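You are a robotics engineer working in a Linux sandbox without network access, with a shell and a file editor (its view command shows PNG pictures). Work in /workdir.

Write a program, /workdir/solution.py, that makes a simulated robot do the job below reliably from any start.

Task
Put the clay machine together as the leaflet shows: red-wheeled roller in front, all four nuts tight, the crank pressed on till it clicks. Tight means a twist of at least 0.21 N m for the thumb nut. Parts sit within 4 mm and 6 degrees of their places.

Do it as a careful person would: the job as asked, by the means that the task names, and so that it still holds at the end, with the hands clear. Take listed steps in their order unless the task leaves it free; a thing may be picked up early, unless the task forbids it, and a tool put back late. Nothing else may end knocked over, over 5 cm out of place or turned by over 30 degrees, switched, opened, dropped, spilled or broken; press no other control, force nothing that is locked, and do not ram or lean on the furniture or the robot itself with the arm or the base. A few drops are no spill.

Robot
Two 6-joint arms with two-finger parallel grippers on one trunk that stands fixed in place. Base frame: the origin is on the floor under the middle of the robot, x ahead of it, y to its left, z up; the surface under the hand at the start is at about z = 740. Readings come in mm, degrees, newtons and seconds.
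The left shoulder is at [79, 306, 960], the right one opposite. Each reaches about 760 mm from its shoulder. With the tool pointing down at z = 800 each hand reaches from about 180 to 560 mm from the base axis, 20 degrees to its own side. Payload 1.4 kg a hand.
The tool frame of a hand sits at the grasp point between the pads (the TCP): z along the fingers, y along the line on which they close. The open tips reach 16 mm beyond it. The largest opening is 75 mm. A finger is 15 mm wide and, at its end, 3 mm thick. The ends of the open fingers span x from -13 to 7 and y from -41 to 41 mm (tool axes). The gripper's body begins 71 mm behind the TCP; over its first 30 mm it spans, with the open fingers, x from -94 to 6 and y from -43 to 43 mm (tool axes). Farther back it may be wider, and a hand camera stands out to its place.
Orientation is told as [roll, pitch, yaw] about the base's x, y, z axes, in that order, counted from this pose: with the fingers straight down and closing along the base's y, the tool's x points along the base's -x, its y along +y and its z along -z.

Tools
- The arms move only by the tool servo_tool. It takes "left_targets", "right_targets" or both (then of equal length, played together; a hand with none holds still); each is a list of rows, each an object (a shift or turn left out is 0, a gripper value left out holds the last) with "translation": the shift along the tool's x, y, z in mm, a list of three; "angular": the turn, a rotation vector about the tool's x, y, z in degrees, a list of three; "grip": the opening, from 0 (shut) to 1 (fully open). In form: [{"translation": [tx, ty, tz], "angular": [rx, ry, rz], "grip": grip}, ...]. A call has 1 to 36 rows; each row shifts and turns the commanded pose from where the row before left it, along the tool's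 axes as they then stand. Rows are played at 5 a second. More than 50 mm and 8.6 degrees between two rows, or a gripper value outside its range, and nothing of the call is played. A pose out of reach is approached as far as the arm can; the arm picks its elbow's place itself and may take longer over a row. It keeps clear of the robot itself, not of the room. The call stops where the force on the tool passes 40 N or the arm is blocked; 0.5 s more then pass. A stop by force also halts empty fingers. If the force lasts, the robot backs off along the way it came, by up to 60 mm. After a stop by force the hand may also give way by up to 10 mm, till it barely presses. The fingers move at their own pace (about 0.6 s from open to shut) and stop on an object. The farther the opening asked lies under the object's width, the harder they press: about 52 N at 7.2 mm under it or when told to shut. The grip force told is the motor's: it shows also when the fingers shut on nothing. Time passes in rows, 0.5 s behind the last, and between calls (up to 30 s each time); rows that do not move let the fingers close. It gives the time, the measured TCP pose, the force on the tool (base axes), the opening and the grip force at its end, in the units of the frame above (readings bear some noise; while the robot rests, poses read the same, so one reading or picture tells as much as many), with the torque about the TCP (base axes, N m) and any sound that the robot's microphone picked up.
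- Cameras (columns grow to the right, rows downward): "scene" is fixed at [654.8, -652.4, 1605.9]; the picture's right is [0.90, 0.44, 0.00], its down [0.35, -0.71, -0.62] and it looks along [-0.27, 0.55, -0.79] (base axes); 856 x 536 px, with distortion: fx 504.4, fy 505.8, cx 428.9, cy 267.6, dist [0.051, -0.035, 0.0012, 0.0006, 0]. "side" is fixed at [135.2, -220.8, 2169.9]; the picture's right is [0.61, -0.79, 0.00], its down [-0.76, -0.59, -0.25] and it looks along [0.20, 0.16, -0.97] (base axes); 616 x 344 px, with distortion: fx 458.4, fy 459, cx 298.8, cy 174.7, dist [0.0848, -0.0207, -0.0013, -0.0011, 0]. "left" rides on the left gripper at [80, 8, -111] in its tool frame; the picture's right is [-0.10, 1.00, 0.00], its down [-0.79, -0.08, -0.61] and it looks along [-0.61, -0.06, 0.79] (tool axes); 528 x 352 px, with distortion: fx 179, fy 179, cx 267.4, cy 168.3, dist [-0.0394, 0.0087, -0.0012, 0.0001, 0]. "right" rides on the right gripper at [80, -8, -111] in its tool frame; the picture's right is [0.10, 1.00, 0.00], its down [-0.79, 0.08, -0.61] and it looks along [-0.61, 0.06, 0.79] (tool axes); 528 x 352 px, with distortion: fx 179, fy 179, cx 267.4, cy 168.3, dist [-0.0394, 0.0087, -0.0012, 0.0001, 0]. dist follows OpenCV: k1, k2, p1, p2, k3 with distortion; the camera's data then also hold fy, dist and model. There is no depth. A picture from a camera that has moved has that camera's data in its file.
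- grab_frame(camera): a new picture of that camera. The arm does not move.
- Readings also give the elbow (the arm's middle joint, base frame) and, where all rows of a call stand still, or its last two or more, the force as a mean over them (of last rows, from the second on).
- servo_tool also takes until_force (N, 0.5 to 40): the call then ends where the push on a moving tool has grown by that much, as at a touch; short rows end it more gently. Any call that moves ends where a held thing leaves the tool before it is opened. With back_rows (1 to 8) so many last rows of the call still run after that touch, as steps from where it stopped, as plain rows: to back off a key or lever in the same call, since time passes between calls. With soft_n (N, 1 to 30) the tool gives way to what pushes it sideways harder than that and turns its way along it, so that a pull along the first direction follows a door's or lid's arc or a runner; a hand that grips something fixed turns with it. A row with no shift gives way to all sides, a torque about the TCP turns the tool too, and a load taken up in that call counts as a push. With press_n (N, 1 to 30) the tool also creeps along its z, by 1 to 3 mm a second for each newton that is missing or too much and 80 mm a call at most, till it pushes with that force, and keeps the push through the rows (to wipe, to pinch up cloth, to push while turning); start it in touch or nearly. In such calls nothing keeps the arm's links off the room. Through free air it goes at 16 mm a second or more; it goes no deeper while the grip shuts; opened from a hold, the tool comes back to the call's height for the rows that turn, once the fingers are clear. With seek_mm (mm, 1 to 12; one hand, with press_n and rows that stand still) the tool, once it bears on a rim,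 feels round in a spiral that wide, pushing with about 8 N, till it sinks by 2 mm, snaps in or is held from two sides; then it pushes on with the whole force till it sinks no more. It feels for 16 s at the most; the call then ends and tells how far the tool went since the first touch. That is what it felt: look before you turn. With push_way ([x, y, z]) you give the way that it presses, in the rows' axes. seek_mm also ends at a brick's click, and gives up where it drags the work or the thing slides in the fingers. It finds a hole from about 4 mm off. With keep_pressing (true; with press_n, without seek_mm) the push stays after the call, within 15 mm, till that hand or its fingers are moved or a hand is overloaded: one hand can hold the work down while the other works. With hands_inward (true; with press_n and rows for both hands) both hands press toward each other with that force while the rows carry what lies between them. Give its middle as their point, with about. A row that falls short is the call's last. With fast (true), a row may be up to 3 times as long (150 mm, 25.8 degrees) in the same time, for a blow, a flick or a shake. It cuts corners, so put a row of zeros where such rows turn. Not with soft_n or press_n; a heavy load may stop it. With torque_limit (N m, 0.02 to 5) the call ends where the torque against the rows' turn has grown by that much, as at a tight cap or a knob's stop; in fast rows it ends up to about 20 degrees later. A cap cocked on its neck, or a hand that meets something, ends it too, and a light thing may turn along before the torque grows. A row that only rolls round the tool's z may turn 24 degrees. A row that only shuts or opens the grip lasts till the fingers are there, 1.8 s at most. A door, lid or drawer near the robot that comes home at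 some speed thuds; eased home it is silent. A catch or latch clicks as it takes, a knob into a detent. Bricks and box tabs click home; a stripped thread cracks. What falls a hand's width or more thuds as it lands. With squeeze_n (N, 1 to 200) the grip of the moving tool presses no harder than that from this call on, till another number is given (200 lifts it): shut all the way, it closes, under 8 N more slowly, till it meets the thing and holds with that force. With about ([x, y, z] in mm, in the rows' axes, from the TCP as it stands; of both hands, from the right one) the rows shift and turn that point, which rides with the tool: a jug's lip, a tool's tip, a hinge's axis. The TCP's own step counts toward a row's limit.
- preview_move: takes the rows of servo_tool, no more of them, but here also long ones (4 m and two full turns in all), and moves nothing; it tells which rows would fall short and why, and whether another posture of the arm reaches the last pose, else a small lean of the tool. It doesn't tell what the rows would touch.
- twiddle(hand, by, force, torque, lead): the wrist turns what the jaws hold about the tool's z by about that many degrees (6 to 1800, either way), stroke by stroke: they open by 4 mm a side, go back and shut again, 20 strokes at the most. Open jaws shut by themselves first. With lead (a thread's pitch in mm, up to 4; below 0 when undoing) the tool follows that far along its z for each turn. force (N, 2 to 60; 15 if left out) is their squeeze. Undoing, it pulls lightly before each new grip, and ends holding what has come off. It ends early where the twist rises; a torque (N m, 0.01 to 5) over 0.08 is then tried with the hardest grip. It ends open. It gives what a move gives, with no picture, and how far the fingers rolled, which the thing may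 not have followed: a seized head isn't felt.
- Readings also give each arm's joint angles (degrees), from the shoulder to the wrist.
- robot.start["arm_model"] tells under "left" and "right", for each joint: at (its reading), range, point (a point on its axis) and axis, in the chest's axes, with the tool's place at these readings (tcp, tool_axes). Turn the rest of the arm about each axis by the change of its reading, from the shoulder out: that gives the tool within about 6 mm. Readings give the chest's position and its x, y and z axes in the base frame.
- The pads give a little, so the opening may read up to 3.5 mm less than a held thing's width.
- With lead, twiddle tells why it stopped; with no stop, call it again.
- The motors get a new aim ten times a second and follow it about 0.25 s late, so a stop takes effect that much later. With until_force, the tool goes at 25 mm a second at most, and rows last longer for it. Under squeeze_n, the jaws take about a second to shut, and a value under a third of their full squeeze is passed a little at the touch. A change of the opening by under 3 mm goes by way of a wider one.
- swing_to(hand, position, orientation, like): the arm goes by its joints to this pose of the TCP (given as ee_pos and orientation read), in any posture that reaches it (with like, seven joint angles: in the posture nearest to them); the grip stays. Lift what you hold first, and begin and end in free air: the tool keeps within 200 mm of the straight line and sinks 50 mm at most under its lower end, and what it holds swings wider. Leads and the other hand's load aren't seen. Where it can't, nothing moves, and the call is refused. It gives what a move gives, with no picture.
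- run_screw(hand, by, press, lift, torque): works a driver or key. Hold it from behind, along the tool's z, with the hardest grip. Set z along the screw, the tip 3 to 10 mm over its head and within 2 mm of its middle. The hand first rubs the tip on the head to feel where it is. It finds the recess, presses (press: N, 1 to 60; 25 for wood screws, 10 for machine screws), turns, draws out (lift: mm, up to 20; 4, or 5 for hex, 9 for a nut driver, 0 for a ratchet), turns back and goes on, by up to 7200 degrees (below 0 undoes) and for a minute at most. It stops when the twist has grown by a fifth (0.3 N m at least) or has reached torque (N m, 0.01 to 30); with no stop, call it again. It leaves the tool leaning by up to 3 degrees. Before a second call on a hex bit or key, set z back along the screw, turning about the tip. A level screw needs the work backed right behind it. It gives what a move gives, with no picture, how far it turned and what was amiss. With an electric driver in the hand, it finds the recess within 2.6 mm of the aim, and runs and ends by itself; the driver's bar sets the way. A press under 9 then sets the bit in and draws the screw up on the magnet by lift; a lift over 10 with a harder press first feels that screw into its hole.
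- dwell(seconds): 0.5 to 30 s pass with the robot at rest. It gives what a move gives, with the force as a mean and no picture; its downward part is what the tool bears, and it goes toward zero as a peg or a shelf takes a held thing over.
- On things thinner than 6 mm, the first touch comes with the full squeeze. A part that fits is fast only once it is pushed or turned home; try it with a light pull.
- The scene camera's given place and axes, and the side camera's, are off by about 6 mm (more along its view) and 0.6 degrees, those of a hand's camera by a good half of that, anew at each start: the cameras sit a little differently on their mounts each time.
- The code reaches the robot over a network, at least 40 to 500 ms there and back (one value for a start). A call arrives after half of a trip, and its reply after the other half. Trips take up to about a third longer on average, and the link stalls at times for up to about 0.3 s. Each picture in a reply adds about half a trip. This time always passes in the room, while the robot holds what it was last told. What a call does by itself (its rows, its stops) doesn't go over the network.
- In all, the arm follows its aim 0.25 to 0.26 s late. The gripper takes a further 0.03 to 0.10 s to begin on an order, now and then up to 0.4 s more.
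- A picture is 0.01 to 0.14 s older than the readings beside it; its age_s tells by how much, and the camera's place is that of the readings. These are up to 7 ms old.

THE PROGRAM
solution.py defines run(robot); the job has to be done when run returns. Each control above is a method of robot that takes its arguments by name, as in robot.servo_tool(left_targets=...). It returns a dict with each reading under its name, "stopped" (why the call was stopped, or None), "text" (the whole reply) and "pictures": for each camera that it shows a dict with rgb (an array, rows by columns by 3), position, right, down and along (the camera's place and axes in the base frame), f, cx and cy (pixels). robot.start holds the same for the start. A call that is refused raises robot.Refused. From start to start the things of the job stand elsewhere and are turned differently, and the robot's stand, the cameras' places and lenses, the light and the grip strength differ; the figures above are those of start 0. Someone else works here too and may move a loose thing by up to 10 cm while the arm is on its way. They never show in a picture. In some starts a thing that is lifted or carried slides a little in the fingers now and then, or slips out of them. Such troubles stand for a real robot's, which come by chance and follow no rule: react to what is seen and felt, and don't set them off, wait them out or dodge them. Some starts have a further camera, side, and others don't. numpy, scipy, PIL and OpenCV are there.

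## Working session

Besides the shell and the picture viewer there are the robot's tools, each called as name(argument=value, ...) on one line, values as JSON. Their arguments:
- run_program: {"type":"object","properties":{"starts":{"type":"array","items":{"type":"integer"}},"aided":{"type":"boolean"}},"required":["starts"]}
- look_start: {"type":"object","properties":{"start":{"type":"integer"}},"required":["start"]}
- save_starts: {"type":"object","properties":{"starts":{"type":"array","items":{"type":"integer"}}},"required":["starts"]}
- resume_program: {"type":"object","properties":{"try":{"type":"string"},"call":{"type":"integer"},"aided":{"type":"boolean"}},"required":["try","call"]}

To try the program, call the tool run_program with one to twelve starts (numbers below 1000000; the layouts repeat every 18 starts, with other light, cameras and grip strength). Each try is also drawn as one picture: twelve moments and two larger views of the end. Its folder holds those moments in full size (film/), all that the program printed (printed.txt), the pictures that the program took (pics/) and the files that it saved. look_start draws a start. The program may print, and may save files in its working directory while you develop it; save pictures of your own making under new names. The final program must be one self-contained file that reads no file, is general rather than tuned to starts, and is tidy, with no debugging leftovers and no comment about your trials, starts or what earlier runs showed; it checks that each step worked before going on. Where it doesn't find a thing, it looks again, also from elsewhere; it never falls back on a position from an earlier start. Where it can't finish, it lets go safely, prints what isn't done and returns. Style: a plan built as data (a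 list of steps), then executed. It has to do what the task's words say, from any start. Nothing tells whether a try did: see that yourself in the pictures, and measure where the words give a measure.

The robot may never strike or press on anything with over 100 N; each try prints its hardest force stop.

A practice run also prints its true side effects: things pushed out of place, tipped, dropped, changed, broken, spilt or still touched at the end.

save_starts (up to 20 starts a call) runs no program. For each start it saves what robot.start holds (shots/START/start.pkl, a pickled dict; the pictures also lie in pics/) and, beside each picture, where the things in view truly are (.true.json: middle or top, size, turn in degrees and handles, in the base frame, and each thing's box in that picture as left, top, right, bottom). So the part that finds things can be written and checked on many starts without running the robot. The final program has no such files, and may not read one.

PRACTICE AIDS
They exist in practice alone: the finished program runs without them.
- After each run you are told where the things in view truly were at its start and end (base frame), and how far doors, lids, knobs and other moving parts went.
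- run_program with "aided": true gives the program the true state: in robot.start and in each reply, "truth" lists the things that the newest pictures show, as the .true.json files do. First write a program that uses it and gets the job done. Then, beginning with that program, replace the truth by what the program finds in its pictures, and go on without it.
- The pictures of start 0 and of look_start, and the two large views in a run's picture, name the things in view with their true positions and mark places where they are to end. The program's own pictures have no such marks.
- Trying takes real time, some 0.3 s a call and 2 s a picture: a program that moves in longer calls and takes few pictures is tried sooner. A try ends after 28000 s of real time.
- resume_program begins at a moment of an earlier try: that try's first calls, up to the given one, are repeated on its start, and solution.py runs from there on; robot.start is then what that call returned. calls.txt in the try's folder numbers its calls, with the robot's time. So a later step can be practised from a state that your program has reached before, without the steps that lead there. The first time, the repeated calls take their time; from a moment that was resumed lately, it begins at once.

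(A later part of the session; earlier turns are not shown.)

```bash
cd /workdir; cat src/00_head.py src/10_geometry.py src/20_linkage.py src/22_drive.py
```

```text
from dataclasses import dataclass
from functools import cache
from itertools import product

import cv2
import numpy as np
from scipy.spatial import ConvexHull
from scipy.spatial.transform import Rotation
# ---------------------------------------------------------------- geometry

EX, EY, EZ = np.eye(3)


def turn(axis, degrees):
    return cv2.Rodrigues(np.radians(degrees) * np.asarray(axis, float))[0]


def rotvec(rotation):
    return Rotation.from_matrix(rotation).as_rotvec()


def pose(position=(0, 0, 0), rotation=np.eye(3)):
    result = np.eye(4)
    result[:3, :3], result[:3, 3] = rotation, position
    return result


def poses(positions, rotations):
    """A stack of poses."""
    result = np.zeros(np.broadcast_shapes(np.shape(positions)[:-1], np.shape(rotations)[:-2]) + (4, 4))
    result[..., :3, :3], result[..., :3, 3], result[..., 3, 3] = rotations, positions, 1
    return result


def flat_pose(x, y, z, yaw=0.0):
    return pose((x, y, z), turn(EZ, yaw))


def shifted(a, shift):
    return pose(shift) @ a


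def lifted(a, height):
    return shifted(a, height * EZ)


def inverse(a):
    return pose(-a[:3, :3].T @ a[:3, 3], a[:3, :3].T)


def carry(a, points):
    return np.asarray(points, float) @ a[:3, :3].T + a[:3, 3]


def nudge(six):
    """The pose given by a shift (mm) and a rotation vector (radians)."""
    return pose(six[:3], cv2.Rodrigues(np.asarray(six[3:], float))[0])


def as_six(a):
    return np.concatenate([a[..., :3, 3], rotvec(a[..., :3, :3])], -1)


def yaw_of(a):
    return np.degrees(np.arctan2(a[1, 0] - a[0, 1], a[0, 0] + a[1, 1]))


def tilt_of(a):
    return np.degrees(np.arccos(np.clip(a[2, 2], -1, 1)))


def wrap(degrees):
    return (degrees + 180) % 360 - 180


def unit(vectors):
    return vectors / (np.linalg.norm(vectors, axis=-1, keepdims=True) + 1e-12)


def spread(shift, angle):
    """Standard deviations of a pose, from millimetres and degrees."""
    return np.r_[np.broadcast_to(shift, 3), np.radians(np.broadcast_to(angle, 3))]


def lattice(*spans):
    """All points of a grid; each span is a list of coordinates."""
    return np.stack(np.meshgrid(*spans, indexing="ij"), -1).reshape(-1, len(spans)).astype(float)


def span(limit, step):
    return np.linspace(-limit, limit, 2 * int(np.ceil(limit / step)) + 1)


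def levelled(place, height):
    return flat_pose(place[0, 3], place[1, 3], height, yaw_of(place))


class Shape:
    """A union of convex solids, with points sampled along the edges that a picture can show."""

    SPACING = 2.5

    def __init__(self):
        self.solids, self.rods, self.samples = [], [], []

    def add_edge(self, a, b, first, second):
        count = max(1, int(np.linalg.norm(b - a) / self.SPACING + 0.37))
        for share in (np.arange(count) + 0.5) / count:
            self.samples.append((a + share * (b - a), unit(b - a), first, second))

    def prism(self, axis, low, high, outline, edges=True):
        """Extrudes a convex, counter-clockwise outline along a coordinate axis."""
        w, u, v = np.roll(np.eye(3), -axis, axis=0)
        corners = np.array([p * u + q * v for p, q in outline])
        following = np.roll(corners, -1, axis=0)
        normals = unit(np.cross(following - corners, w))
        self.solids.append((np.vstack([normals, w, -w]), np.r_[(normals * corners).sum(1), high, -low]))
        for i in range(len(corners) if edges else 0):
            self.add_edge(corners[i] + low * w, following[i] + low * w, normals[i], -w)
            self.add_edge(corners[i] + high * w, following[i] + high * w, normals[i], w)
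            if normals[i] @ normals[i - 1] < 0.9:
                self.add_edge(corners[i] + low * w, corners[i] + high * w, normals[i], normals[i - 1])
        return self

    def box(self, x, y, z):
        (x0, x1), (y0, y1) = sorted(x), sorted(y)
        return self.prism(2, z[0], z[1], [(x0, y0), (x1, y0), (x1, y1), (x0, y1)])

    def ring(self, axis, level, centre, radius, facing=0):
        """A circular edge: the rim of a rod's end (facing +1 or -1) or of a hole (0)."""
        w, u, v = np.roll(np.eye(3), -axis, axis=0)
        count = 16 if radius < 7.3 else 32
        for angle in np.arange(count) * 2 * np.pi / count:
            out = np.cos(angle) * u + np.sin(angle) * v
            point = level * w + centre[0] * u + centre[1] * v + radius * out
            self.samples.append((point, np.cross(w, out), out * abs(facing), facing * w))
        return self

    def rod(self, axis, low, high, centre, radius):
        w, u, v = np.roll(np.eye(3), -axis, axis=0)
        angles = np.arange(12) * np.pi / 6
        self.prism(axis, low, high, np.c_[np.cos(angles), np.sin(angles)] * radius + centre, edges=False)
        middle = centre[0] * u + centre[1] * v
        self.rods.append((middle + low * w, middle + high * w, radius))
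        return self.ring(axis, low, centre, radius, -1).ring(axis, high, centre, radius, 1)

    def hull(self, corners):
        planes = np.unique(ConvexHull(corners).equations.round(5), axis=0)
        self.solids.append((planes[:, :3], -planes[:, 3]))
        return self

    def line(self, corners):
        for a, b in zip(corners, corners[1:]):
            self.add_edge(a, b, np.zeros(3), np.zeros(3))
        return self

    def contains(self, points, margin=0.0):
        inside = np.zeros(len(points), bool)
        for normals, offsets in self.solids:
            inside |= (points @ normals.T <= offsets + margin).all(1)
        return inside

    def finish(self):
        """Drops the edges that lie buried or flat where two solids meet."""
        points, tangents, first, second = map(np.array, zip(*self.samples))
        filled = sum(self.contains(points + 0.7 * (i * first + j * second)).astype(int)
                     for i in (-1, 1) for j in (-1, 1))
        self.kept = (filled % 2 == 1) | ~first.any(1)
        self.points, self.tangents = points[self.kept], tangents[self.kept]
        self.low, self.high = points.min(0), points.max(0)
        return self

    def gap(self, points, far=30.0):
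        """Roughly how near the nearest of the points comes to the shape; below zero where one is inside."""
        points = points[((points > self.low - far) & (points < self.high + far)).all(1)]
        return min([far, *((points @ normals.T - offsets).max(1).min(initial=far) for normals, offsets in self.solids)])

    def hides(self, eye, points, margin=-0.25):
        """Tells for each point whether this shape lies between it and the eye."""
        hidden = np.zeros(len(points), bool)
        for normals, offsets in self.solids:
            gap = offsets + margin - normals @ eye
            rate = (points - eye) @ normals.T + 1e-9
            share = gap / rate
            enter = np.where(rate < 0, share, 0).max(1)
            leave = np.where(rate > 0, share, 1).min(1)
            hidden |= np.maximum(enter, 0) < np.minimum(leave, 1)
        return hidden

    def contours(self, eye):
        """All edge points and their directions, with the rods' outlines as the eye sees them."""
        points, tangents = [self.points], [self.tangents]
        for a, b, radius in self.rods:
            along = unit(b - a)
            toward = eye - a - along * ((eye - a) @ along)
            lean = min(radius / (np.linalg.norm(toward) + 1e-9), 1)
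            count = max(1, int(np.linalg.norm(b - a) / self.SPACING + 0.37))
            line = a + np.outer((np.arange(count) + 0.5) / count, b - a)
            for side in (-1, 1):
                out = lean * unit(toward) + side * np.sqrt(1 - lean ** 2) * np.cross(along, unit(toward))
                points.append(line + radius * out)
                tangents.append(np.tile(along, (count, 1)))
        return np.vstack(points), np.vstack(tangents)


class Assembly:
    """Several shapes, each at its own place, that are seen as one."""

    def __init__(self, members):
        self.members = [(shape, place, inverse(place)) for shape, place in members]

    def hides(self, eye, points, margin=-0.25):
        return np.any([shape.hides(carry(back, eye), carry(back, points), margin) for shape, _, back in self.members], 0)

    def contours(self, eye):
        found = [(place, *shape.contours(carry(back, eye))) for shape, place, back in self.members]
        return (np.vstack([carry(place, points) for place, points, _ in found]),
                np.vstack([tangents @ place[:3, :3].T for place, _, tangents in found]))
# ---------------------------------------------------------------- arm kinematics

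JOINTS = [0, 1, 3, 4, 5, 6]


def angle_about(axis, a, b):
    """The turn about an axis, in degrees, that brings direction a to direction b."""
    return np.degrees(np.arctan2(np.cross(a, b) @ axis, (a * b).sum(-1) - (a @ axis) * (b @ axis)))


def moved(motions, vector, weight=1):
    """A point (weight 1) or a direction (weight 0) after each of the motions."""
    return motions[..., :3, :3] @ vector + weight * motions[..., :3, 3]


class Linkage:
    """The nominal geometry of one arm; angles and poses may come in stacks."""

    def __init__(self, start, side):
        model = start["arm_model"][side]
        chest = pose(start["chest position"], Rotation.from_matrix(np.transpose(start["chest axes"])).as_matrix())
        self.zero = np.array(model["at"])[JOINTS]
        self.limits = np.array(model["range"])[JOINTS]
        self.points = carry(chest, np.array(model["point"])[JOINTS])
        self.axes = unit(np.array(model["axis"])[JOINTS] @ chest[:3, :3].T)
        self.home = chest @ pose(model["tcp"], Rotation.from_matrix(np.transpose(model["tool_axes"])).as_matrix())
        self.twists = np.zeros((6, 4, 4))
        for twist, axis, point in zip(self.twists, self.axes, self.points):
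            twist[:3, :3], twist[:3, 3] = np.cross(np.eye(3), axis), np.cross(point, axis)

    def spin(self, joint, degrees):
        angle, twist = np.radians(degrees)[..., None, None], self.twists[joint]
        return np.eye(4) + np.sin(angle) * twist + (1 - np.cos(angle)) * (twist @ twist)

    def links(self, angles):
        """How each link has moved from where the model shows it."""
        motions = [self.spin(0, angles[..., 0] - self.zero[0])]
        for joint in range(1, 6):
            motions.append(motions[-1] @ self.spin(joint, angles[..., joint] - self.zero[joint]))
        return motions

    def forward(self, angles):
        return self.links(angles)[-1] @ self.home

    def jacobian(self, angles):
        """Shift (mm) and turn (radians) of the tool for one radian of each joint, in the base's axes."""
        motions = self.links(angles)
        tool = (motions[-1] @ self.home)[:3, 3]
        axes = np.array([moved(motion, axis, 0) for motion, axis in zip(motions, self.axes)])
        points = np.array([moved(motion, point) for motion, point in zip(motions, self.points)])
        return np.c_[np.cross(axes, tool - points), axes].T

    def solve(self, tool):
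        """Joint angles for tool poses. Beyond its reach the arm comes out stretched straight."""
        points, axes, normal = self.points, self.axes, self.axes[1]
        wrist = points[4] + axes[4] * ((points[5] - points[4]) @ axes[4])
        motion = tool @ inverse(self.home)
        base = angle_about(axes[0], wrist - points[0], moved(motion, wrist) - points[0])
        motion = self.spin(0, -base) @ motion
        last = moved(motion, axes[5], 0)
        lean = np.degrees(np.arcsin(np.clip(last @ normal, -1, 1)) - np.arcsin(axes[5] @ normal))
        lean = lean * np.sign(np.cross(axes[4], axes[5]) @ normal)
        pitch = angle_about(normal, moved(self.spin(4, lean), axes[5], 0), last)
        rest = self.spin(4, -lean) @ self.spin(3, -pitch) @ motion
        roll = angle_about(axes[5], axes[4], moved(rest, axes[4], 0))
        upper, fore = points[2] - points[1], points[3] - points[2]
        span = moved(motion, wrist) + moved(self.spin(3, pitch), points[3] - wrist, 0) - points[1]
        bend = ((span ** 2).sum(-1) - upper @ upper - fore @ fore) / (2 * np.sqrt((upper @ upper) * (fore @ fore)))
        elbow = np.degrees(np.arccos(np.clip(bend, -1, 1))) - angle_about(normal, upper, fore)
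        shoulder = angle_about(normal, upper + moved(self.spin(2, elbow), fore, 0), span)
        return wrap(self.zero + np.stack([base, shoulder, elbow, pitch - shoulder - elbow, lean, roll], -1))
# ---------------------------------------------------------------- moving the joints

STIFFNESS = np.array([80, 80, 80, 12, 10, 10]) * 1000.0


def read_pose(reply, side):
    rotation = Rotation.from_euler("xyz", reply[side + "_orientation"], degrees=True).as_matrix()
    return pose(reply[side + "_ee_pos"], rotation * [-1, 1, -1])


def eased(count):
    share = np.linspace(0, 1, count + 1)[1:]
    return share * share * (3 - 2 * share)


class Drive:
    """Moves one arm through joint angles, leading each joint by the lag that friction and load cause."""

    def __init__(self, robot, side):
        self.robot, self.side = robot, side
        self.linkage = Linkage(robot.start, side)
        self.lag = np.array([0.4, 1.55, 0.85, 0.85, 0.9, 0.95])
        self.sag = np.zeros(6)
        self.weight = 0.0
        self.adrift = False
        self.slack = np.zeros(6)
        self.aim = self.angles = self.linkage.solve(read_pose(robot.start, side))
        self.read(robot.start)

    def read(self, reply):
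        before, self.reply = self.angles, reply
        self.angles = self.linkage.solve(read_pose(reply, self.side))
        self.slack = np.clip(self.slack + (self.angles - before) / 0.2, -1, 1)
        self.width = reply[self.side + "_width"]
        self.force = np.array(reply[self.side + "_contact_force"])
        self.torque = np.array(reply[self.side + "_ft_torque"])
        self.heard = str(reply.get("heard", ""))
        if "commanded pose is now the measured" in reply["text"]:
            self.aim = self.angles

    def rows_to(self, aim):
        """The rows that lead from the present aim to the next."""
        count = 1
        while True:
            poses = self.linkage.forward(np.linspace(self.aim, aim, count + 1))
            steps = as_six(np.linalg.inv(poses[:-1]) @ poses[1:])
            shifts, turns = steps[:, :3], np.degrees(steps[:, 3:])
            if np.linalg.norm(shifts, axis=1).max() < 49 and np.linalg.norm(turns, axis=1).max() < 8.5:
                self.aim = aim
                return [{"translation": s.tolist(), "angular": t.tolist()} for s, t in zip(shifts, turns)]
            count += 1

    def send(self, aims, grips=None, **options):
        """Plays the aims, with the openings (mm) that grips gives by index; tells whether all were played."""
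        waiting = list(enumerate(aims))
        while waiting:
            rows = []
            while waiting and len(rows) < 33:
                index, aim = waiting.pop(0)
                rows += self.rows_to(aim)
                if grips and index in grips:
                    rows[-1]["grip"] = float(np.clip(grips[index] / 75, 0, 1))
            self.read(self.robot.servo_tool(**{self.side + "_targets": rows}, **options))
            if any("out of reach" in key for key in self.reply):
                self.adrift = True
            if self.reply["stopped"] or self.adrift:
                return False
        return True

    def relax(self):
        """Takes the aim back to where the arm is, so that it stops pressing."""
        self.send([self.resting(self.angles)] * 2)

    def anchor(self):
        """Commands the present pose outright, so that the aim is known again."""
        self.aim, self.adrift = self.resting(self.angles), False
        tool = self.linkage.forward(self.aim)
        orientation = Rotation.from_matrix(tool[:3, :3] * [-1, 1, -1]).as_euler("xyz", degrees=True)
        self.read(self.robot.swing_to(hand=self.side, position=tool[:3, 3].tolist(), orientation=orientation.tolist(),
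                                      like=self.reply[self.side + "_joint angles"]))

    def yielding(self, angles, force):
        """How far, in degrees, the aims must lead the joints for the tool to push with a force."""
        return np.degrees(np.asarray(force) @ self.linkage.jacobian(angles)[:3] / STIFFNESS)

    def resting(self, angles):
        return angles + self.sag + self.yielding(angles, self.weight * EZ)

    def leading(self, path, start):
        """Aims for a path of joint angles, and the way in which each joint moves last."""
        aims, ways, turned = [], np.zeros(6), start
        for angles in path:
            moves = abs(angles - turned) > 0.12 * (ways * (angles - turned) <= 0)
            ways = np.where(moves, np.sign(angles - turned), ways)
            turned = np.where(moves, angles, turned)
            aims.append(self.resting(angles) + ways * self.lag)
        return aims, ways

    def follow(self, path, grip=None, free=True):
        """Takes the joints along a path. In free air, what they miss by corrects the next lead."""
        before = self.angles
        aims, ways = self.leading(path, before)
        done = self.send([*aims, aims[-1], self.resting(path[-1])], None if grip is None else {0: grip})
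        if done and free:
            miss = np.clip(path[-1] - self.angles, -0.8, 0.8) * abs(ways)
            self.sag = np.clip(self.sag + 0.25 * miss, -3, 3)
            self.lag = np.clip(self.lag + 0.1 * miss * ways, 0.1, 2.5)
        return done
```

```bash
cd /workdir; cat src/25_shapes.py src/27_parts.py src/30_view.py
```

```text
# ---------------------------------------------------------------- the gripper and the machine's parts
# Machine axes: x away from the robot, y to its left, z up, from the table midway between the studs.

TABLE = 740.0
STUD_X, STUD_Y, STUD_TOP, WALL_TOP, PLATE_TOP = 37.0, 75.0, 127.0, 60.0, 9.0

# Cross-sections of a finger in tool axes: z, far x, near x, thickness.
FINGER = np.array([(16, 4.5, 5.4, 1.4), (13.5, -5.4, 6.5, 2.4), (10, -9.1, 6.5, 3.2), (6, -12.7, 6.5, 3.9),
                   (-1, -18.5, 6.5, 5.1), (-9.5, -23.6, 6.5, 6.6), (-14, -26.4, 6.5, 7.8), (-22, -31.5, 6.5, 11.2),
                   (-31, -38, 6.5, 15), (-42, -45, 6.5, 19.6), (-52, -50, 6.5, 23.6), (-70, -60, 6.5, 26)])


def finger_outline(width):
    """The edges of both fingers that the hand's camera sees against the background."""
    z, far, near, thickness = FINGER.T
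    shape = Shape()
    for side in (-1, 1):
        shape.line(np.c_[near, side * (width / 2 + thickness), z][:11])
        shape.line(np.c_[far, np.full(len(z), side * width / 2), z][:8])
    return shape.finish()


def finger_sections(width, side):
    return np.array([[(far, side * width / 2, z), (near, side * width / 2, z),
                      (near, side * (width / 2 + thickness), z), (far, side * (width / 2 + thickness), z)]
                     for z, far, near, thickness in FINGER])


@cache
def gripper_points(width):
    """Points on the fingers, the gripper's body and its camera, in tool axes."""
    fingers = []
    for z in np.r_[16, np.arange(13.5, -70, -6)]:
        far, near, thickness = (np.interp(-z, -FINGER[:, 0], column) for column in FINGER.T[1:])
        faces = np.outer((-1, 1), (width / 2, width / 2 + thickness)).ravel()
        fingers.append(lattice(np.linspace(far, near, 2 + int((near - far) / 7)), faces, [z]))
    body = lattice(np.linspace(-94, 6, 13), np.linspace(-43, 43, 11), [-71])
    back = lattice((-94, -44, 6), (-50, 0, 50), (-101, -140))
    stalk = lattice(np.linspace(16, 76, 6), (-20, 0, 20), [-125])
    camera = lattice((75, 88, 101), (-21, -7, 7, 21), (-110, -135))
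    return np.vstack([*fingers, body, back, stalk, camera])


def frame_shape():
    shape = Shape().box((-54.8, 54.8), (-88.8, 126.8), (2, PLATE_TOP))
    for side in (-1, 1):
        shape.box((-47.3, 47.3), (side * STUD_Y - 8.5, side * STUD_Y + 8.5), (PLATE_TOP, WALL_TOP))
        shape.box((side * 27.9, side * 31.2), (8.5 - STUD_Y, STUD_Y - 8.5), (PLATE_TOP, 11))
        shape.box((side * 33.4, side * 36.9), (STUD_Y + 8.5, 123.9), (PLATE_TOP, 10.5))
        for row in (-1, 1):
            shape.rod(2, WALL_TOP, STUD_TOP, (row * STUD_X, side * STUD_Y), 3.85)
    return shape.box((-33.4, 33.4), (120.4, 123.9), (PLATE_TOP, 10.5)).finish()


def block_shape():
    shape = Shape().box((-47, 47), (-9, 9), (0, 7))
    shape.prism(1, -9, 9, [(7, -8.8), (21.8, -8.8), (28, -6.1), (28, 6.1), (21.8, 8.8), (7, 8.8)])
    for side in (-1, 1):
        outline = [(7, 18.2), (21.8, 18.2), (28, 20.9), (28, 47), (7, 47)]
        shape.prism(1, -9, 9, [(z, side * x) for z, x in outline[::side]]).ring(2, 28, (side * STUD_X, 0), 4.55)
    return shape.finish()


def keeper_shape():
    shape = Shape().box((-46.9, 46.9), (-8.85, 8.85), (0, 11))
    for side in (-1, 1):
        shape.box((side * 10.5, side * 16.5), (-7.5, 7.5), (-12, 0)).ring(2, 11, (side * STUD_X, 0), 4.55)
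    return shape.finish()


def bar_shape():
    shape = Shape().box((-8.9, 8.9), (-86, 86), (0, 12))
    return shape.ring(2, 12, (0, -STUD_Y), 4.7).ring(2, 12, (0, STUD_Y), 4.7).finish()


def nut_shape():
    return Shape().rod(2, 6, 16, (0, 0), 13.65).rod(2, 0, 6, (0, 0), 9).ring(2, 16, (0, 0), 3.9).finish()


def roller_shape(driven):
    shape = Shape().rod(1, -64.5, 64.5, (0, 0), 12.55).rod(1, 64.5, 90, (0, 0), 3.8).rod(1, 90, 103, (0, 0), 12.7)
    if driven:
        shape.rod(1, -94, -89.5, (0, 0), 6.3)
    return shape.rod(1, -109.5 if driven else -88, -64.5, (0, 0), 3.8).finish()


def pan_shape():
    shape = Shape().box((-26.3, 26.3), (-61.3, 61.3), (0, 1.2))
    for side in (-1, 1):
        shape.box((side * 26.3, side * 27.5), (-58, 58), (0, 20)).box((-23, 23), (side * 61.3, side * 62.5), (0, 20))
    shape.finish()
    level = abs(shape.tangents[:, 2]) < 0.5
    shape.points, shape.tangents = shape.points[level], shape.tangents[level]
    return shape


def cover_shape():
    shape = Shape().box((-33, 33), (-16.5, 16.5), (82, 85)).box((-33, 33), (13.5, 16.5), (0, 82))
    for side in (-1, 1):
        shape.box((side * 30, side * 33), (-16.5, 13.5), (0, 82))
    return shape.box((-5.4, 5.4), (-8.7, 12.7), (85, 103)).finish()


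def crank_shape():
    shape = Shape().rod(1, -25.8, 0, (0, 0), 10).rod(1, -57.6, -25.8, (0, 50), 9.5).rod(1, -25.8, -20.1, (0, 50), 7.8)
    return shape.box((0, 50), (-25.8, -20.1), (-7.8, 7.8)).ring(1, 0, (0, 0), 4.3).finish()


def leaflet_shape():
    """The standing leaflet: the room that it takes up, and the outline of its face."""
    corners = np.array([(-96, -210, 0), (-96, 210, 0), (38, 210, 265), (38, -210, 265), (96, -210, 0), (96, 210, 0)])
    return Shape().hull(corners + (0.6, 0, 0)).line(corners[[0, 1, 2, 3, 0]]).finish()
@dataclass(eq=False)
class Kind:
    """One sort of part. Its axes are those that it has in the finished machine."""

    name: str
    shape: Shape
    count: int = 1
    rest: float = 0.0             # height of its origin while it lies ready
    top: float = 0.0              # height of the outline by which it is found
    paint: tuple = ("grey", ())   # its telling colour, and spots that have it
    turns: tuple = (0, 180)       # turns about the vertical after which it looks the same
    holds: tuple = ()             # where the fingertips go, the tool's azimuth there, the width between the pads
    makeshifts: tuple = ()        # further holds, good enough to bring it to a better spot
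    opening: float = 24.0         # how much wider than the part the fingers come down
    skew: float = 0.0             # degrees by which the closing jaws may turn it on the table
    lean: float = 0.0             # degrees by which it may be tilted across the jaws while it is set in
    weight: float = 0.5           # newtons


def holds(spots, azimuths, width):
    return tuple((tuple(spot), azimuth, width) for spot in spots for azimuth in azimuths)


ALONG, ACROSS = (0, 180), (-90, 90)
WHEEL = lattice((-5, 5), (94, 99), [4])
FRAME = Kind("frame", frame_shape())
LEAFLET = Kind("leaflet", leaflet_shape())
PAN = Kind("crumb pan", pan_shape(), top=20, paint=("grey", lattice((-15, 15), (-45, 0, 45), [20])),
           holds=holds([(0, y, 5) for y in (0, -20, 20)], ACROSS, 55), lean=8)
BLOCK = Kind("bearing block", block_shape(), 2, top=28, paint=("pale", lattice((-27, -3, 3, 27), (-4, 4), [28])),
             holds=holds([(0, 0, 4)], ALONG, 18), makeshifts=holds(lattice((-35, 35), [0], [4]), ALONG, 18), skew=45)
DRIVE_ROLLER = Kind("drive roller", roller_shape(True), rest=20, paint=("red", WHEEL), turns=(0,),
                    holds=holds([(0, 0, -8)], ACROSS, 26), lean=16, weight=2)
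IDLE_ROLLER = Kind("idle roller", roller_shape(False), rest=20, paint=("blue", WHEEL), turns=(0,),
                   holds=holds([(0, 0, -7)], ACROSS, 26), lean=16, weight=2)
COVER = Kind("drive cover", cover_shape(), top=85, paint=("teal", lattice((-26, -16, 16, 26), (-8, 8), [85])), turns=(0,),
             holds=holds([(0, 2, 88)], ALONG, 21.4) + holds([(0, 2, 88)], ACROSS, 10.8),
             makeshifts=holds(lattice((-20, 20), [0], [68]), ALONG, 33), skew=24)
KEEPER = Kind("roller keeper", keeper_shape(), 2, rest=12, top=11, paint=("dark", lattice(span(26, 13), (-4, 4), [11])),
              holds=holds([(0, 0, -1)], ALONG, 18), makeshifts=holds(lattice((-35, 35), [0], [-1]), ALONG, 18), skew=45)
BAR = Kind("tie bar", bar_shape(), 2, top=12, paint=("grey", lattice((-4, 4), span(60, 30), [12])),
           holds=holds([(0, y, 1.5) for y in (0, -25, 25)], ACROSS, 18),
           makeshifts=holds(lattice([0], (-60, 60), [1.5]), ACROSS, 18), skew=35, lean=16)
NUT = Kind("thumb nut", nut_shape(), 4, top=16, paint=("brass", lattice((-6, 6), (-6, 6), [16])),
           turns=tuple(range(0, 360, 15)), holds=holds([(0, 0, 3)], (0,), 27.6))
CRANK = Kind("crank", crank_shape(), rest=10, paint=("red", lattice((46, 53), (-34, -42, -50), [3])), turns=(0,),
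             holds=holds([(25, -23, -6)], ALONG, 5.6),
             makeshifts=holds([(0, -12, -7)], ACROSS, 20) + holds([(50, -42, -7)], ACROSS, 19), opening=16, skew=15)
PARTS = PAN, BLOCK, DRIVE_ROLLER, IDLE_ROLLER, COVER, KEEPER, BAR, NUT, CRANK


@dataclass(eq=False)
class Thing:
    kind: Kind
    place: np.ndarray
    fitted: bool = False

    def gap(self, points):
        return self.kind.shape.gap(carry(inverse(self.place), points))

    def distance(self, place):
        return np.linalg.norm(self.place[:3, 3] - place[:3, 3])

    def points(self):
        return carry(self.place, self.kind.shape.points)

    def overlaps(self, other, margin=-1.0):
        return self.distance(other.place) < 330 and min(self.gap(other.points()), other.gap(self.points())) < margin
# ---------------------------------------------------------------- pictures and edge fitting

class View:
    """One picture with its lens, prepared for measuring edges."""

    def __init__(self, picture):
        self.rgb = picture["rgb"]
        self.size = np.array(self.rgb.shape[1::-1])
        self.focal = np.array([picture["f"], picture.get("fy", picture["f"])])
        self.centre = np.array([picture["cx"], picture["cy"]])
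        self.lens = np.array(picture.get("dist", np.zeros(5)), float)
        axes = np.array([picture["right"], picture["down"], picture["along"]], float).T
        self.camera = pose(picture["position"], Rotation.from_matrix(axes).as_matrix())
        smooth = cv2.GaussianBlur(self.rgb.astype(np.float32), (0, 0), 0.6)
        mixing = np.array([[0.33, 0.34, 0.33], [0.7, -0.7, 0], [0.35, 0.35, -0.7]], np.float32)
        self.channels = smooth @ mixing.T
        self.brightness = cv2.GaussianBlur(self.channels[..., 0], (0, 0), 3)
        self.free = np.ones(self.rgb.shape[:2], np.uint8)
        self.maps = {}

    def project(self, points):
        """Pixels of points that are given in the camera's axes."""
        x, y = np.moveaxis(np.clip(points[..., :2] / np.maximum(points[..., 2:], 1), -2.2, 2.2), -1, 0)
        k1, k2, p1, p2 = self.lens[:4]
        r2 = x * x + y * y
        near = np.minimum(r2, 4.0 if self.focal[0] < 250 else 1.3)
        radial = 1 + k1 * near + k2 * near * near
        bent = np.stack([x * radial + 2 * p1 * x * y + p2 * (r2 + 2 * x * x),
                         y * radial + p1 * (r2 + 2 * y * y) + 2 * p2 * x * y], -1)
        return bent * self.focal + self.centre

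    def rays(self, pixels):
        """Directions, in the camera's axes, of the given pixels."""
        matrix = np.array([[self.focal[0], 0, self.centre[0]], [0, self.focal[1], self.centre[1]], [0, 0, 1]])
        flat = cv2.undistortPoints(np.array(pixels, float).reshape(-1, 1, 2), matrix, self.lens).reshape(-1, 2)
        return np.c_[flat, np.ones(len(flat))]

    def sample(self, image, pixels, how=cv2.INTER_LINEAR):
        spots = np.asarray(pixels, np.float32).reshape(-1, 2)
        grid = np.pad(spots, ((0, 64 - len(spots) % 64), (0, 0))).reshape(-1, 64, 2)
        values = cv2.remap(image, grid, None, how, borderMode=cv2.BORDER_REPLICATE).reshape(-1, *image.shape[2:])
        return values[:len(spots)].reshape(np.shape(pixels)[:-1] + image.shape[2:])

    def mask_gripper(self, tool, width):
        """Leaves out what the gripper covers; tool is its pose in the camera's axes."""
        covered = np.zeros_like(self.free)
        body = [(6, y, z) for y in (-width / 2 - 27, width / 2 + 27) for z in (-65, -120)]
        pieces = [np.vstack(pair) for side in (-1, 1) for sections in [finger_sections(width, side)]
                  for pair in zip(sections, sections[1:])]
        for corners in [*pieces, body, [(6, y, z) for y in (-46, 46) for z in (-69, -190)]]:
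            pixels = self.project(carry(tool, corners)).astype(np.float32)
            cv2.fillConvexPoly(covered, np.rint(cv2.convexHull(pixels)).astype(int), 1)
        self.free = 1 - cv2.dilate(covered, cv2.getStructuringElement(cv2.MORPH_ELLIPSE, (5, 5)))
        self.maps = {}

    def shows(self, points):
        pixels = self.project(points)
        inside = (points[:, 2] > 15) & (pixels > 2).all(1) & (pixels < self.size - 3).all(1)
        return inside & (self.sample(self.free, pixels, cv2.INTER_NEAREST) > 0)

    def visible_edges(self, shape, place, others=(), whole=False):
        """Edge points and directions of a shape at a place (camera axes) that nothing covers, or only itself."""
        eye = inverse(place)[:3, 3]
        points, tangents = shape.contours(eye)
        seen = carry(place, points)
        keep = (whole | self.shows(seen)) & ~shape.hides(eye, points)
        for other, other_place in others:
            back = inverse(other_place)
            keep[keep] = ~other.hides(back[:3, 3], carry(back, seen[keep]), 0.3)
        cells = np.floor(self.project(seen[keep]) / 1.6) @ (1, 4096)
        apart = np.flatnonzero(keep)[np.sort(np.unique(cells, return_index=True)[1])]
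        return points[apart], tangents[apart]

    def normals(self, seen, directions):
        along = unit(self.project(seen + 0.2 * directions) - self.project(seen))
        return np.c_[-along[:, 1], along[:, 0]]

    def edge_peaks(self, pixels, normals, reach):
        """Offsets and strengths of the edges met along each normal, up to reach pixels away."""
        steps = np.arange(-reach - 1, reach + 1.01, 0.5)
        line = pixels[:, None] + steps[None, :, None] * normals[:, None]
        along = (normals[:, ::-1] * [1, -1])[:, None]
        profile = sum(self.sample(self.channels, line + k * along, cv2.INTER_CUBIC) for k in (-1.2, 0, 1.2)) / 3
        slope = np.linalg.norm(profile[:, 2:] - profile[:, :-2], axis=2)
        before, here, after = slope[:, :-2], slope[:, 1:-1], slope[:, 2:]
        offsets = steps[2:-2] + 0.25 * (after - before) / np.maximum(2 * here - before - after, 1e-6)
        contrast = here / (self.sample(self.brightness, line[:, 2:-2]) + 25)
        peak = (here > before) & (here >= after) & (contrast > 0.014)
        peak &= self.sample(self.free, line[:, 2:-2], cv2.INTER_NEAREST) > 0
        return np.where(peak, offsets, 0), np.where(peak, contrast / (contrast + 0.04), 0)

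    def edge_maps(self, blur):
        """For eight directions, how near each pixel lies to an edge that runs that way."""
        if blur not in self.maps:
            gx, gy = (cv2.Sobel(self.channels, cv2.CV_32F, *order, scale=0.125) for order in ((1, 0), (0, 1)))
            xx, xy, yy = (gx * gx).sum(2), (gx * gy).sum(2), (gy * gy).sum(2)
            angle, slope = 0.5 * np.arctan2(2 * xy, xx - yy), np.sqrt(xx + yy)
            rows, columns = np.indices(slope.shape, np.float32)
            ahead, behind = (cv2.remap(slope, columns + k * np.cos(angle), rows + k * np.sin(angle), cv2.INTER_LINEAR)
                             for k in (1, -1))
            contrast = np.maximum(slope / (self.brightness + 25) - 0.012, 0)
            strength = contrast / (contrast + 0.03) * (slope >= np.maximum(ahead, behind))
            layers = [cv2.GaussianBlur(strength * np.cos(angle - k * np.pi / 8) ** 16, (0, 0), blur) for k in range(8)]
            layers = np.minimum(np.array(layers) * 2.5 * blur, 1)
            self.maps[blur] = (layers - 0.6 * layers.mean(0)) * self.free
        return self.maps[blur]

    def edge_score(self, pixels, normals, blur):
        """The mean support that sets of edge pixels (last but one axis) find in the picture."""
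        ways = np.rint(np.arctan2(normals[..., 1], normals[..., 0]) * 8 / np.pi).astype(int) % 8
        spots = np.rint(pixels).astype(int)
        inside = ((spots >= 0) & (spots < self.size)).all(-1)
        spots = np.clip(spots, 0, self.size - 1)
        return (self.edge_maps(blur)[ways, spots[..., 1], spots[..., 0]] * inside).mean(-1)


class Fit:
    """A shape's place in the camera's axes, with its covariance and how well the edges agree."""

    def __init__(self, place, covariance=np.eye(6) * 1e6, score=0.0, count=0):
        self.place, self.covariance, self.score, self.count = place, covariance, score, count
        self.support = (score - 0.2) * count


def match_edges(view, points, tangents, place, reach):
    """Measures the picture's edges near the given ones, and how these move with the pose."""
    seen = carry(place, points)
    pixels = view.project(seen)
    normals = view.normals(seen, tangents @ place[:3, :3].T)
    slope = np.stack([((view.project(seen + 0.1 * axis) - pixels) * normals).sum(1) for axis in place[:3, :3].T], 1)
    jacobian = 10 * np.c_[slope, np.cross(points, slope)]
    return (jacobian, *view.edge_peaks(pixels, normals, reach))


def best_peaks(offsets, strengths, predicted, width):
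    misses = offsets - predicted[:, None]
    weights = strengths / (1 + (misses / width) ** 2) ** 2
    rows, pick = np.arange(len(offsets)), weights.argmax(1)
    return offsets[rows, pick], weights[rows, pick]


def fit_shape(view, shape, guess, sigma, others=(), start=None, widths=(3.0, 1.8, 1.0, 0.7)):
    """Moves a shape from its guessed place until its edges lie on the picture's.

    sigma is how far the guess may be off: six deviations in the shape's axes, or a covariance.
    """
    prior = np.linalg.inv(np.diag(sigma ** 2) if np.ndim(sigma) == 1 else sigma)
    place = guess if start is None else start
    for width in widths:
        points, tangents = view.visible_edges(shape, place, others)
        if len(points) < 12:
            return Fit(guess)
        jacobian, offsets, strengths = match_edges(view, points, tangents, place, np.ceil(2 * width + 1))
        drift, step = as_six(inverse(guess) @ place), np.zeros(6)
        trust = 1 / (0.6 + 0.5 * width) ** 2
        for _ in range(6):
            found, weights = best_peaks(offsets, strengths, jacobian @ step, width)
            information = trust * (jacobian.T * weights) @ jacobian + prior
            step = np.linalg.solve(information, trust * jacobian.T @ (weights * found) - prior @ drift)
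        place = place @ nudge(step)
    score = best_peaks(offsets, strengths, jacobian @ step, 1.2)[1].mean()
    return Fit(place, np.linalg.inv(information), score, len(points))


def thin_out(count, most):
    return np.linspace(0, count - 1, min(count, most)).astype(int)


def sweep(view, shape, guess, reach, roll, others=(), keep=4):
    """The most promising places that turning the camera by up to reach and roll degrees gives a shape."""
    points, tangents = view.visible_edges(shape, guess, others)
    if len(points) < 12:
        return []
    some = thin_out(len(points), 90)
    seen, directions = carry(guess, points[some]), tangents[some] @ guess[:3, :3].T
    sight = unit(seen.mean(0))
    across = unit(np.cross(sight, EY))
    pitch = np.degrees(2.2 / view.focal[0])
    pans = np.arange(-np.ceil(reach / pitch), np.ceil(reach / pitch) + 1) * pitch
    rolls = np.arange(-np.ceil(roll / 3), np.ceil(roll / 3) + 1) * 3
    grid = np.stack(np.meshgrid(pans, pans, rolls), -1).reshape(-1, 3)
    turns = Rotation.from_rotvec(grid @ [across, np.cross(sight, across), sight], degrees=True).as_matrix()
    scores = view.edge_score(view.project(seen @ turns.transpose(0, 2, 1)), view.normals(seen, directions), 2.0)
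    places = []
    while len(places) < keep and scores.max() > 0:
        best = scores.argmax()
        places.append(pose(rotation=turns[best]) @ guess)
        scores[np.linalg.norm((grid - grid[best]) / [pitch, pitch, 4], axis=1) < 2.1] = 0
    return places
```

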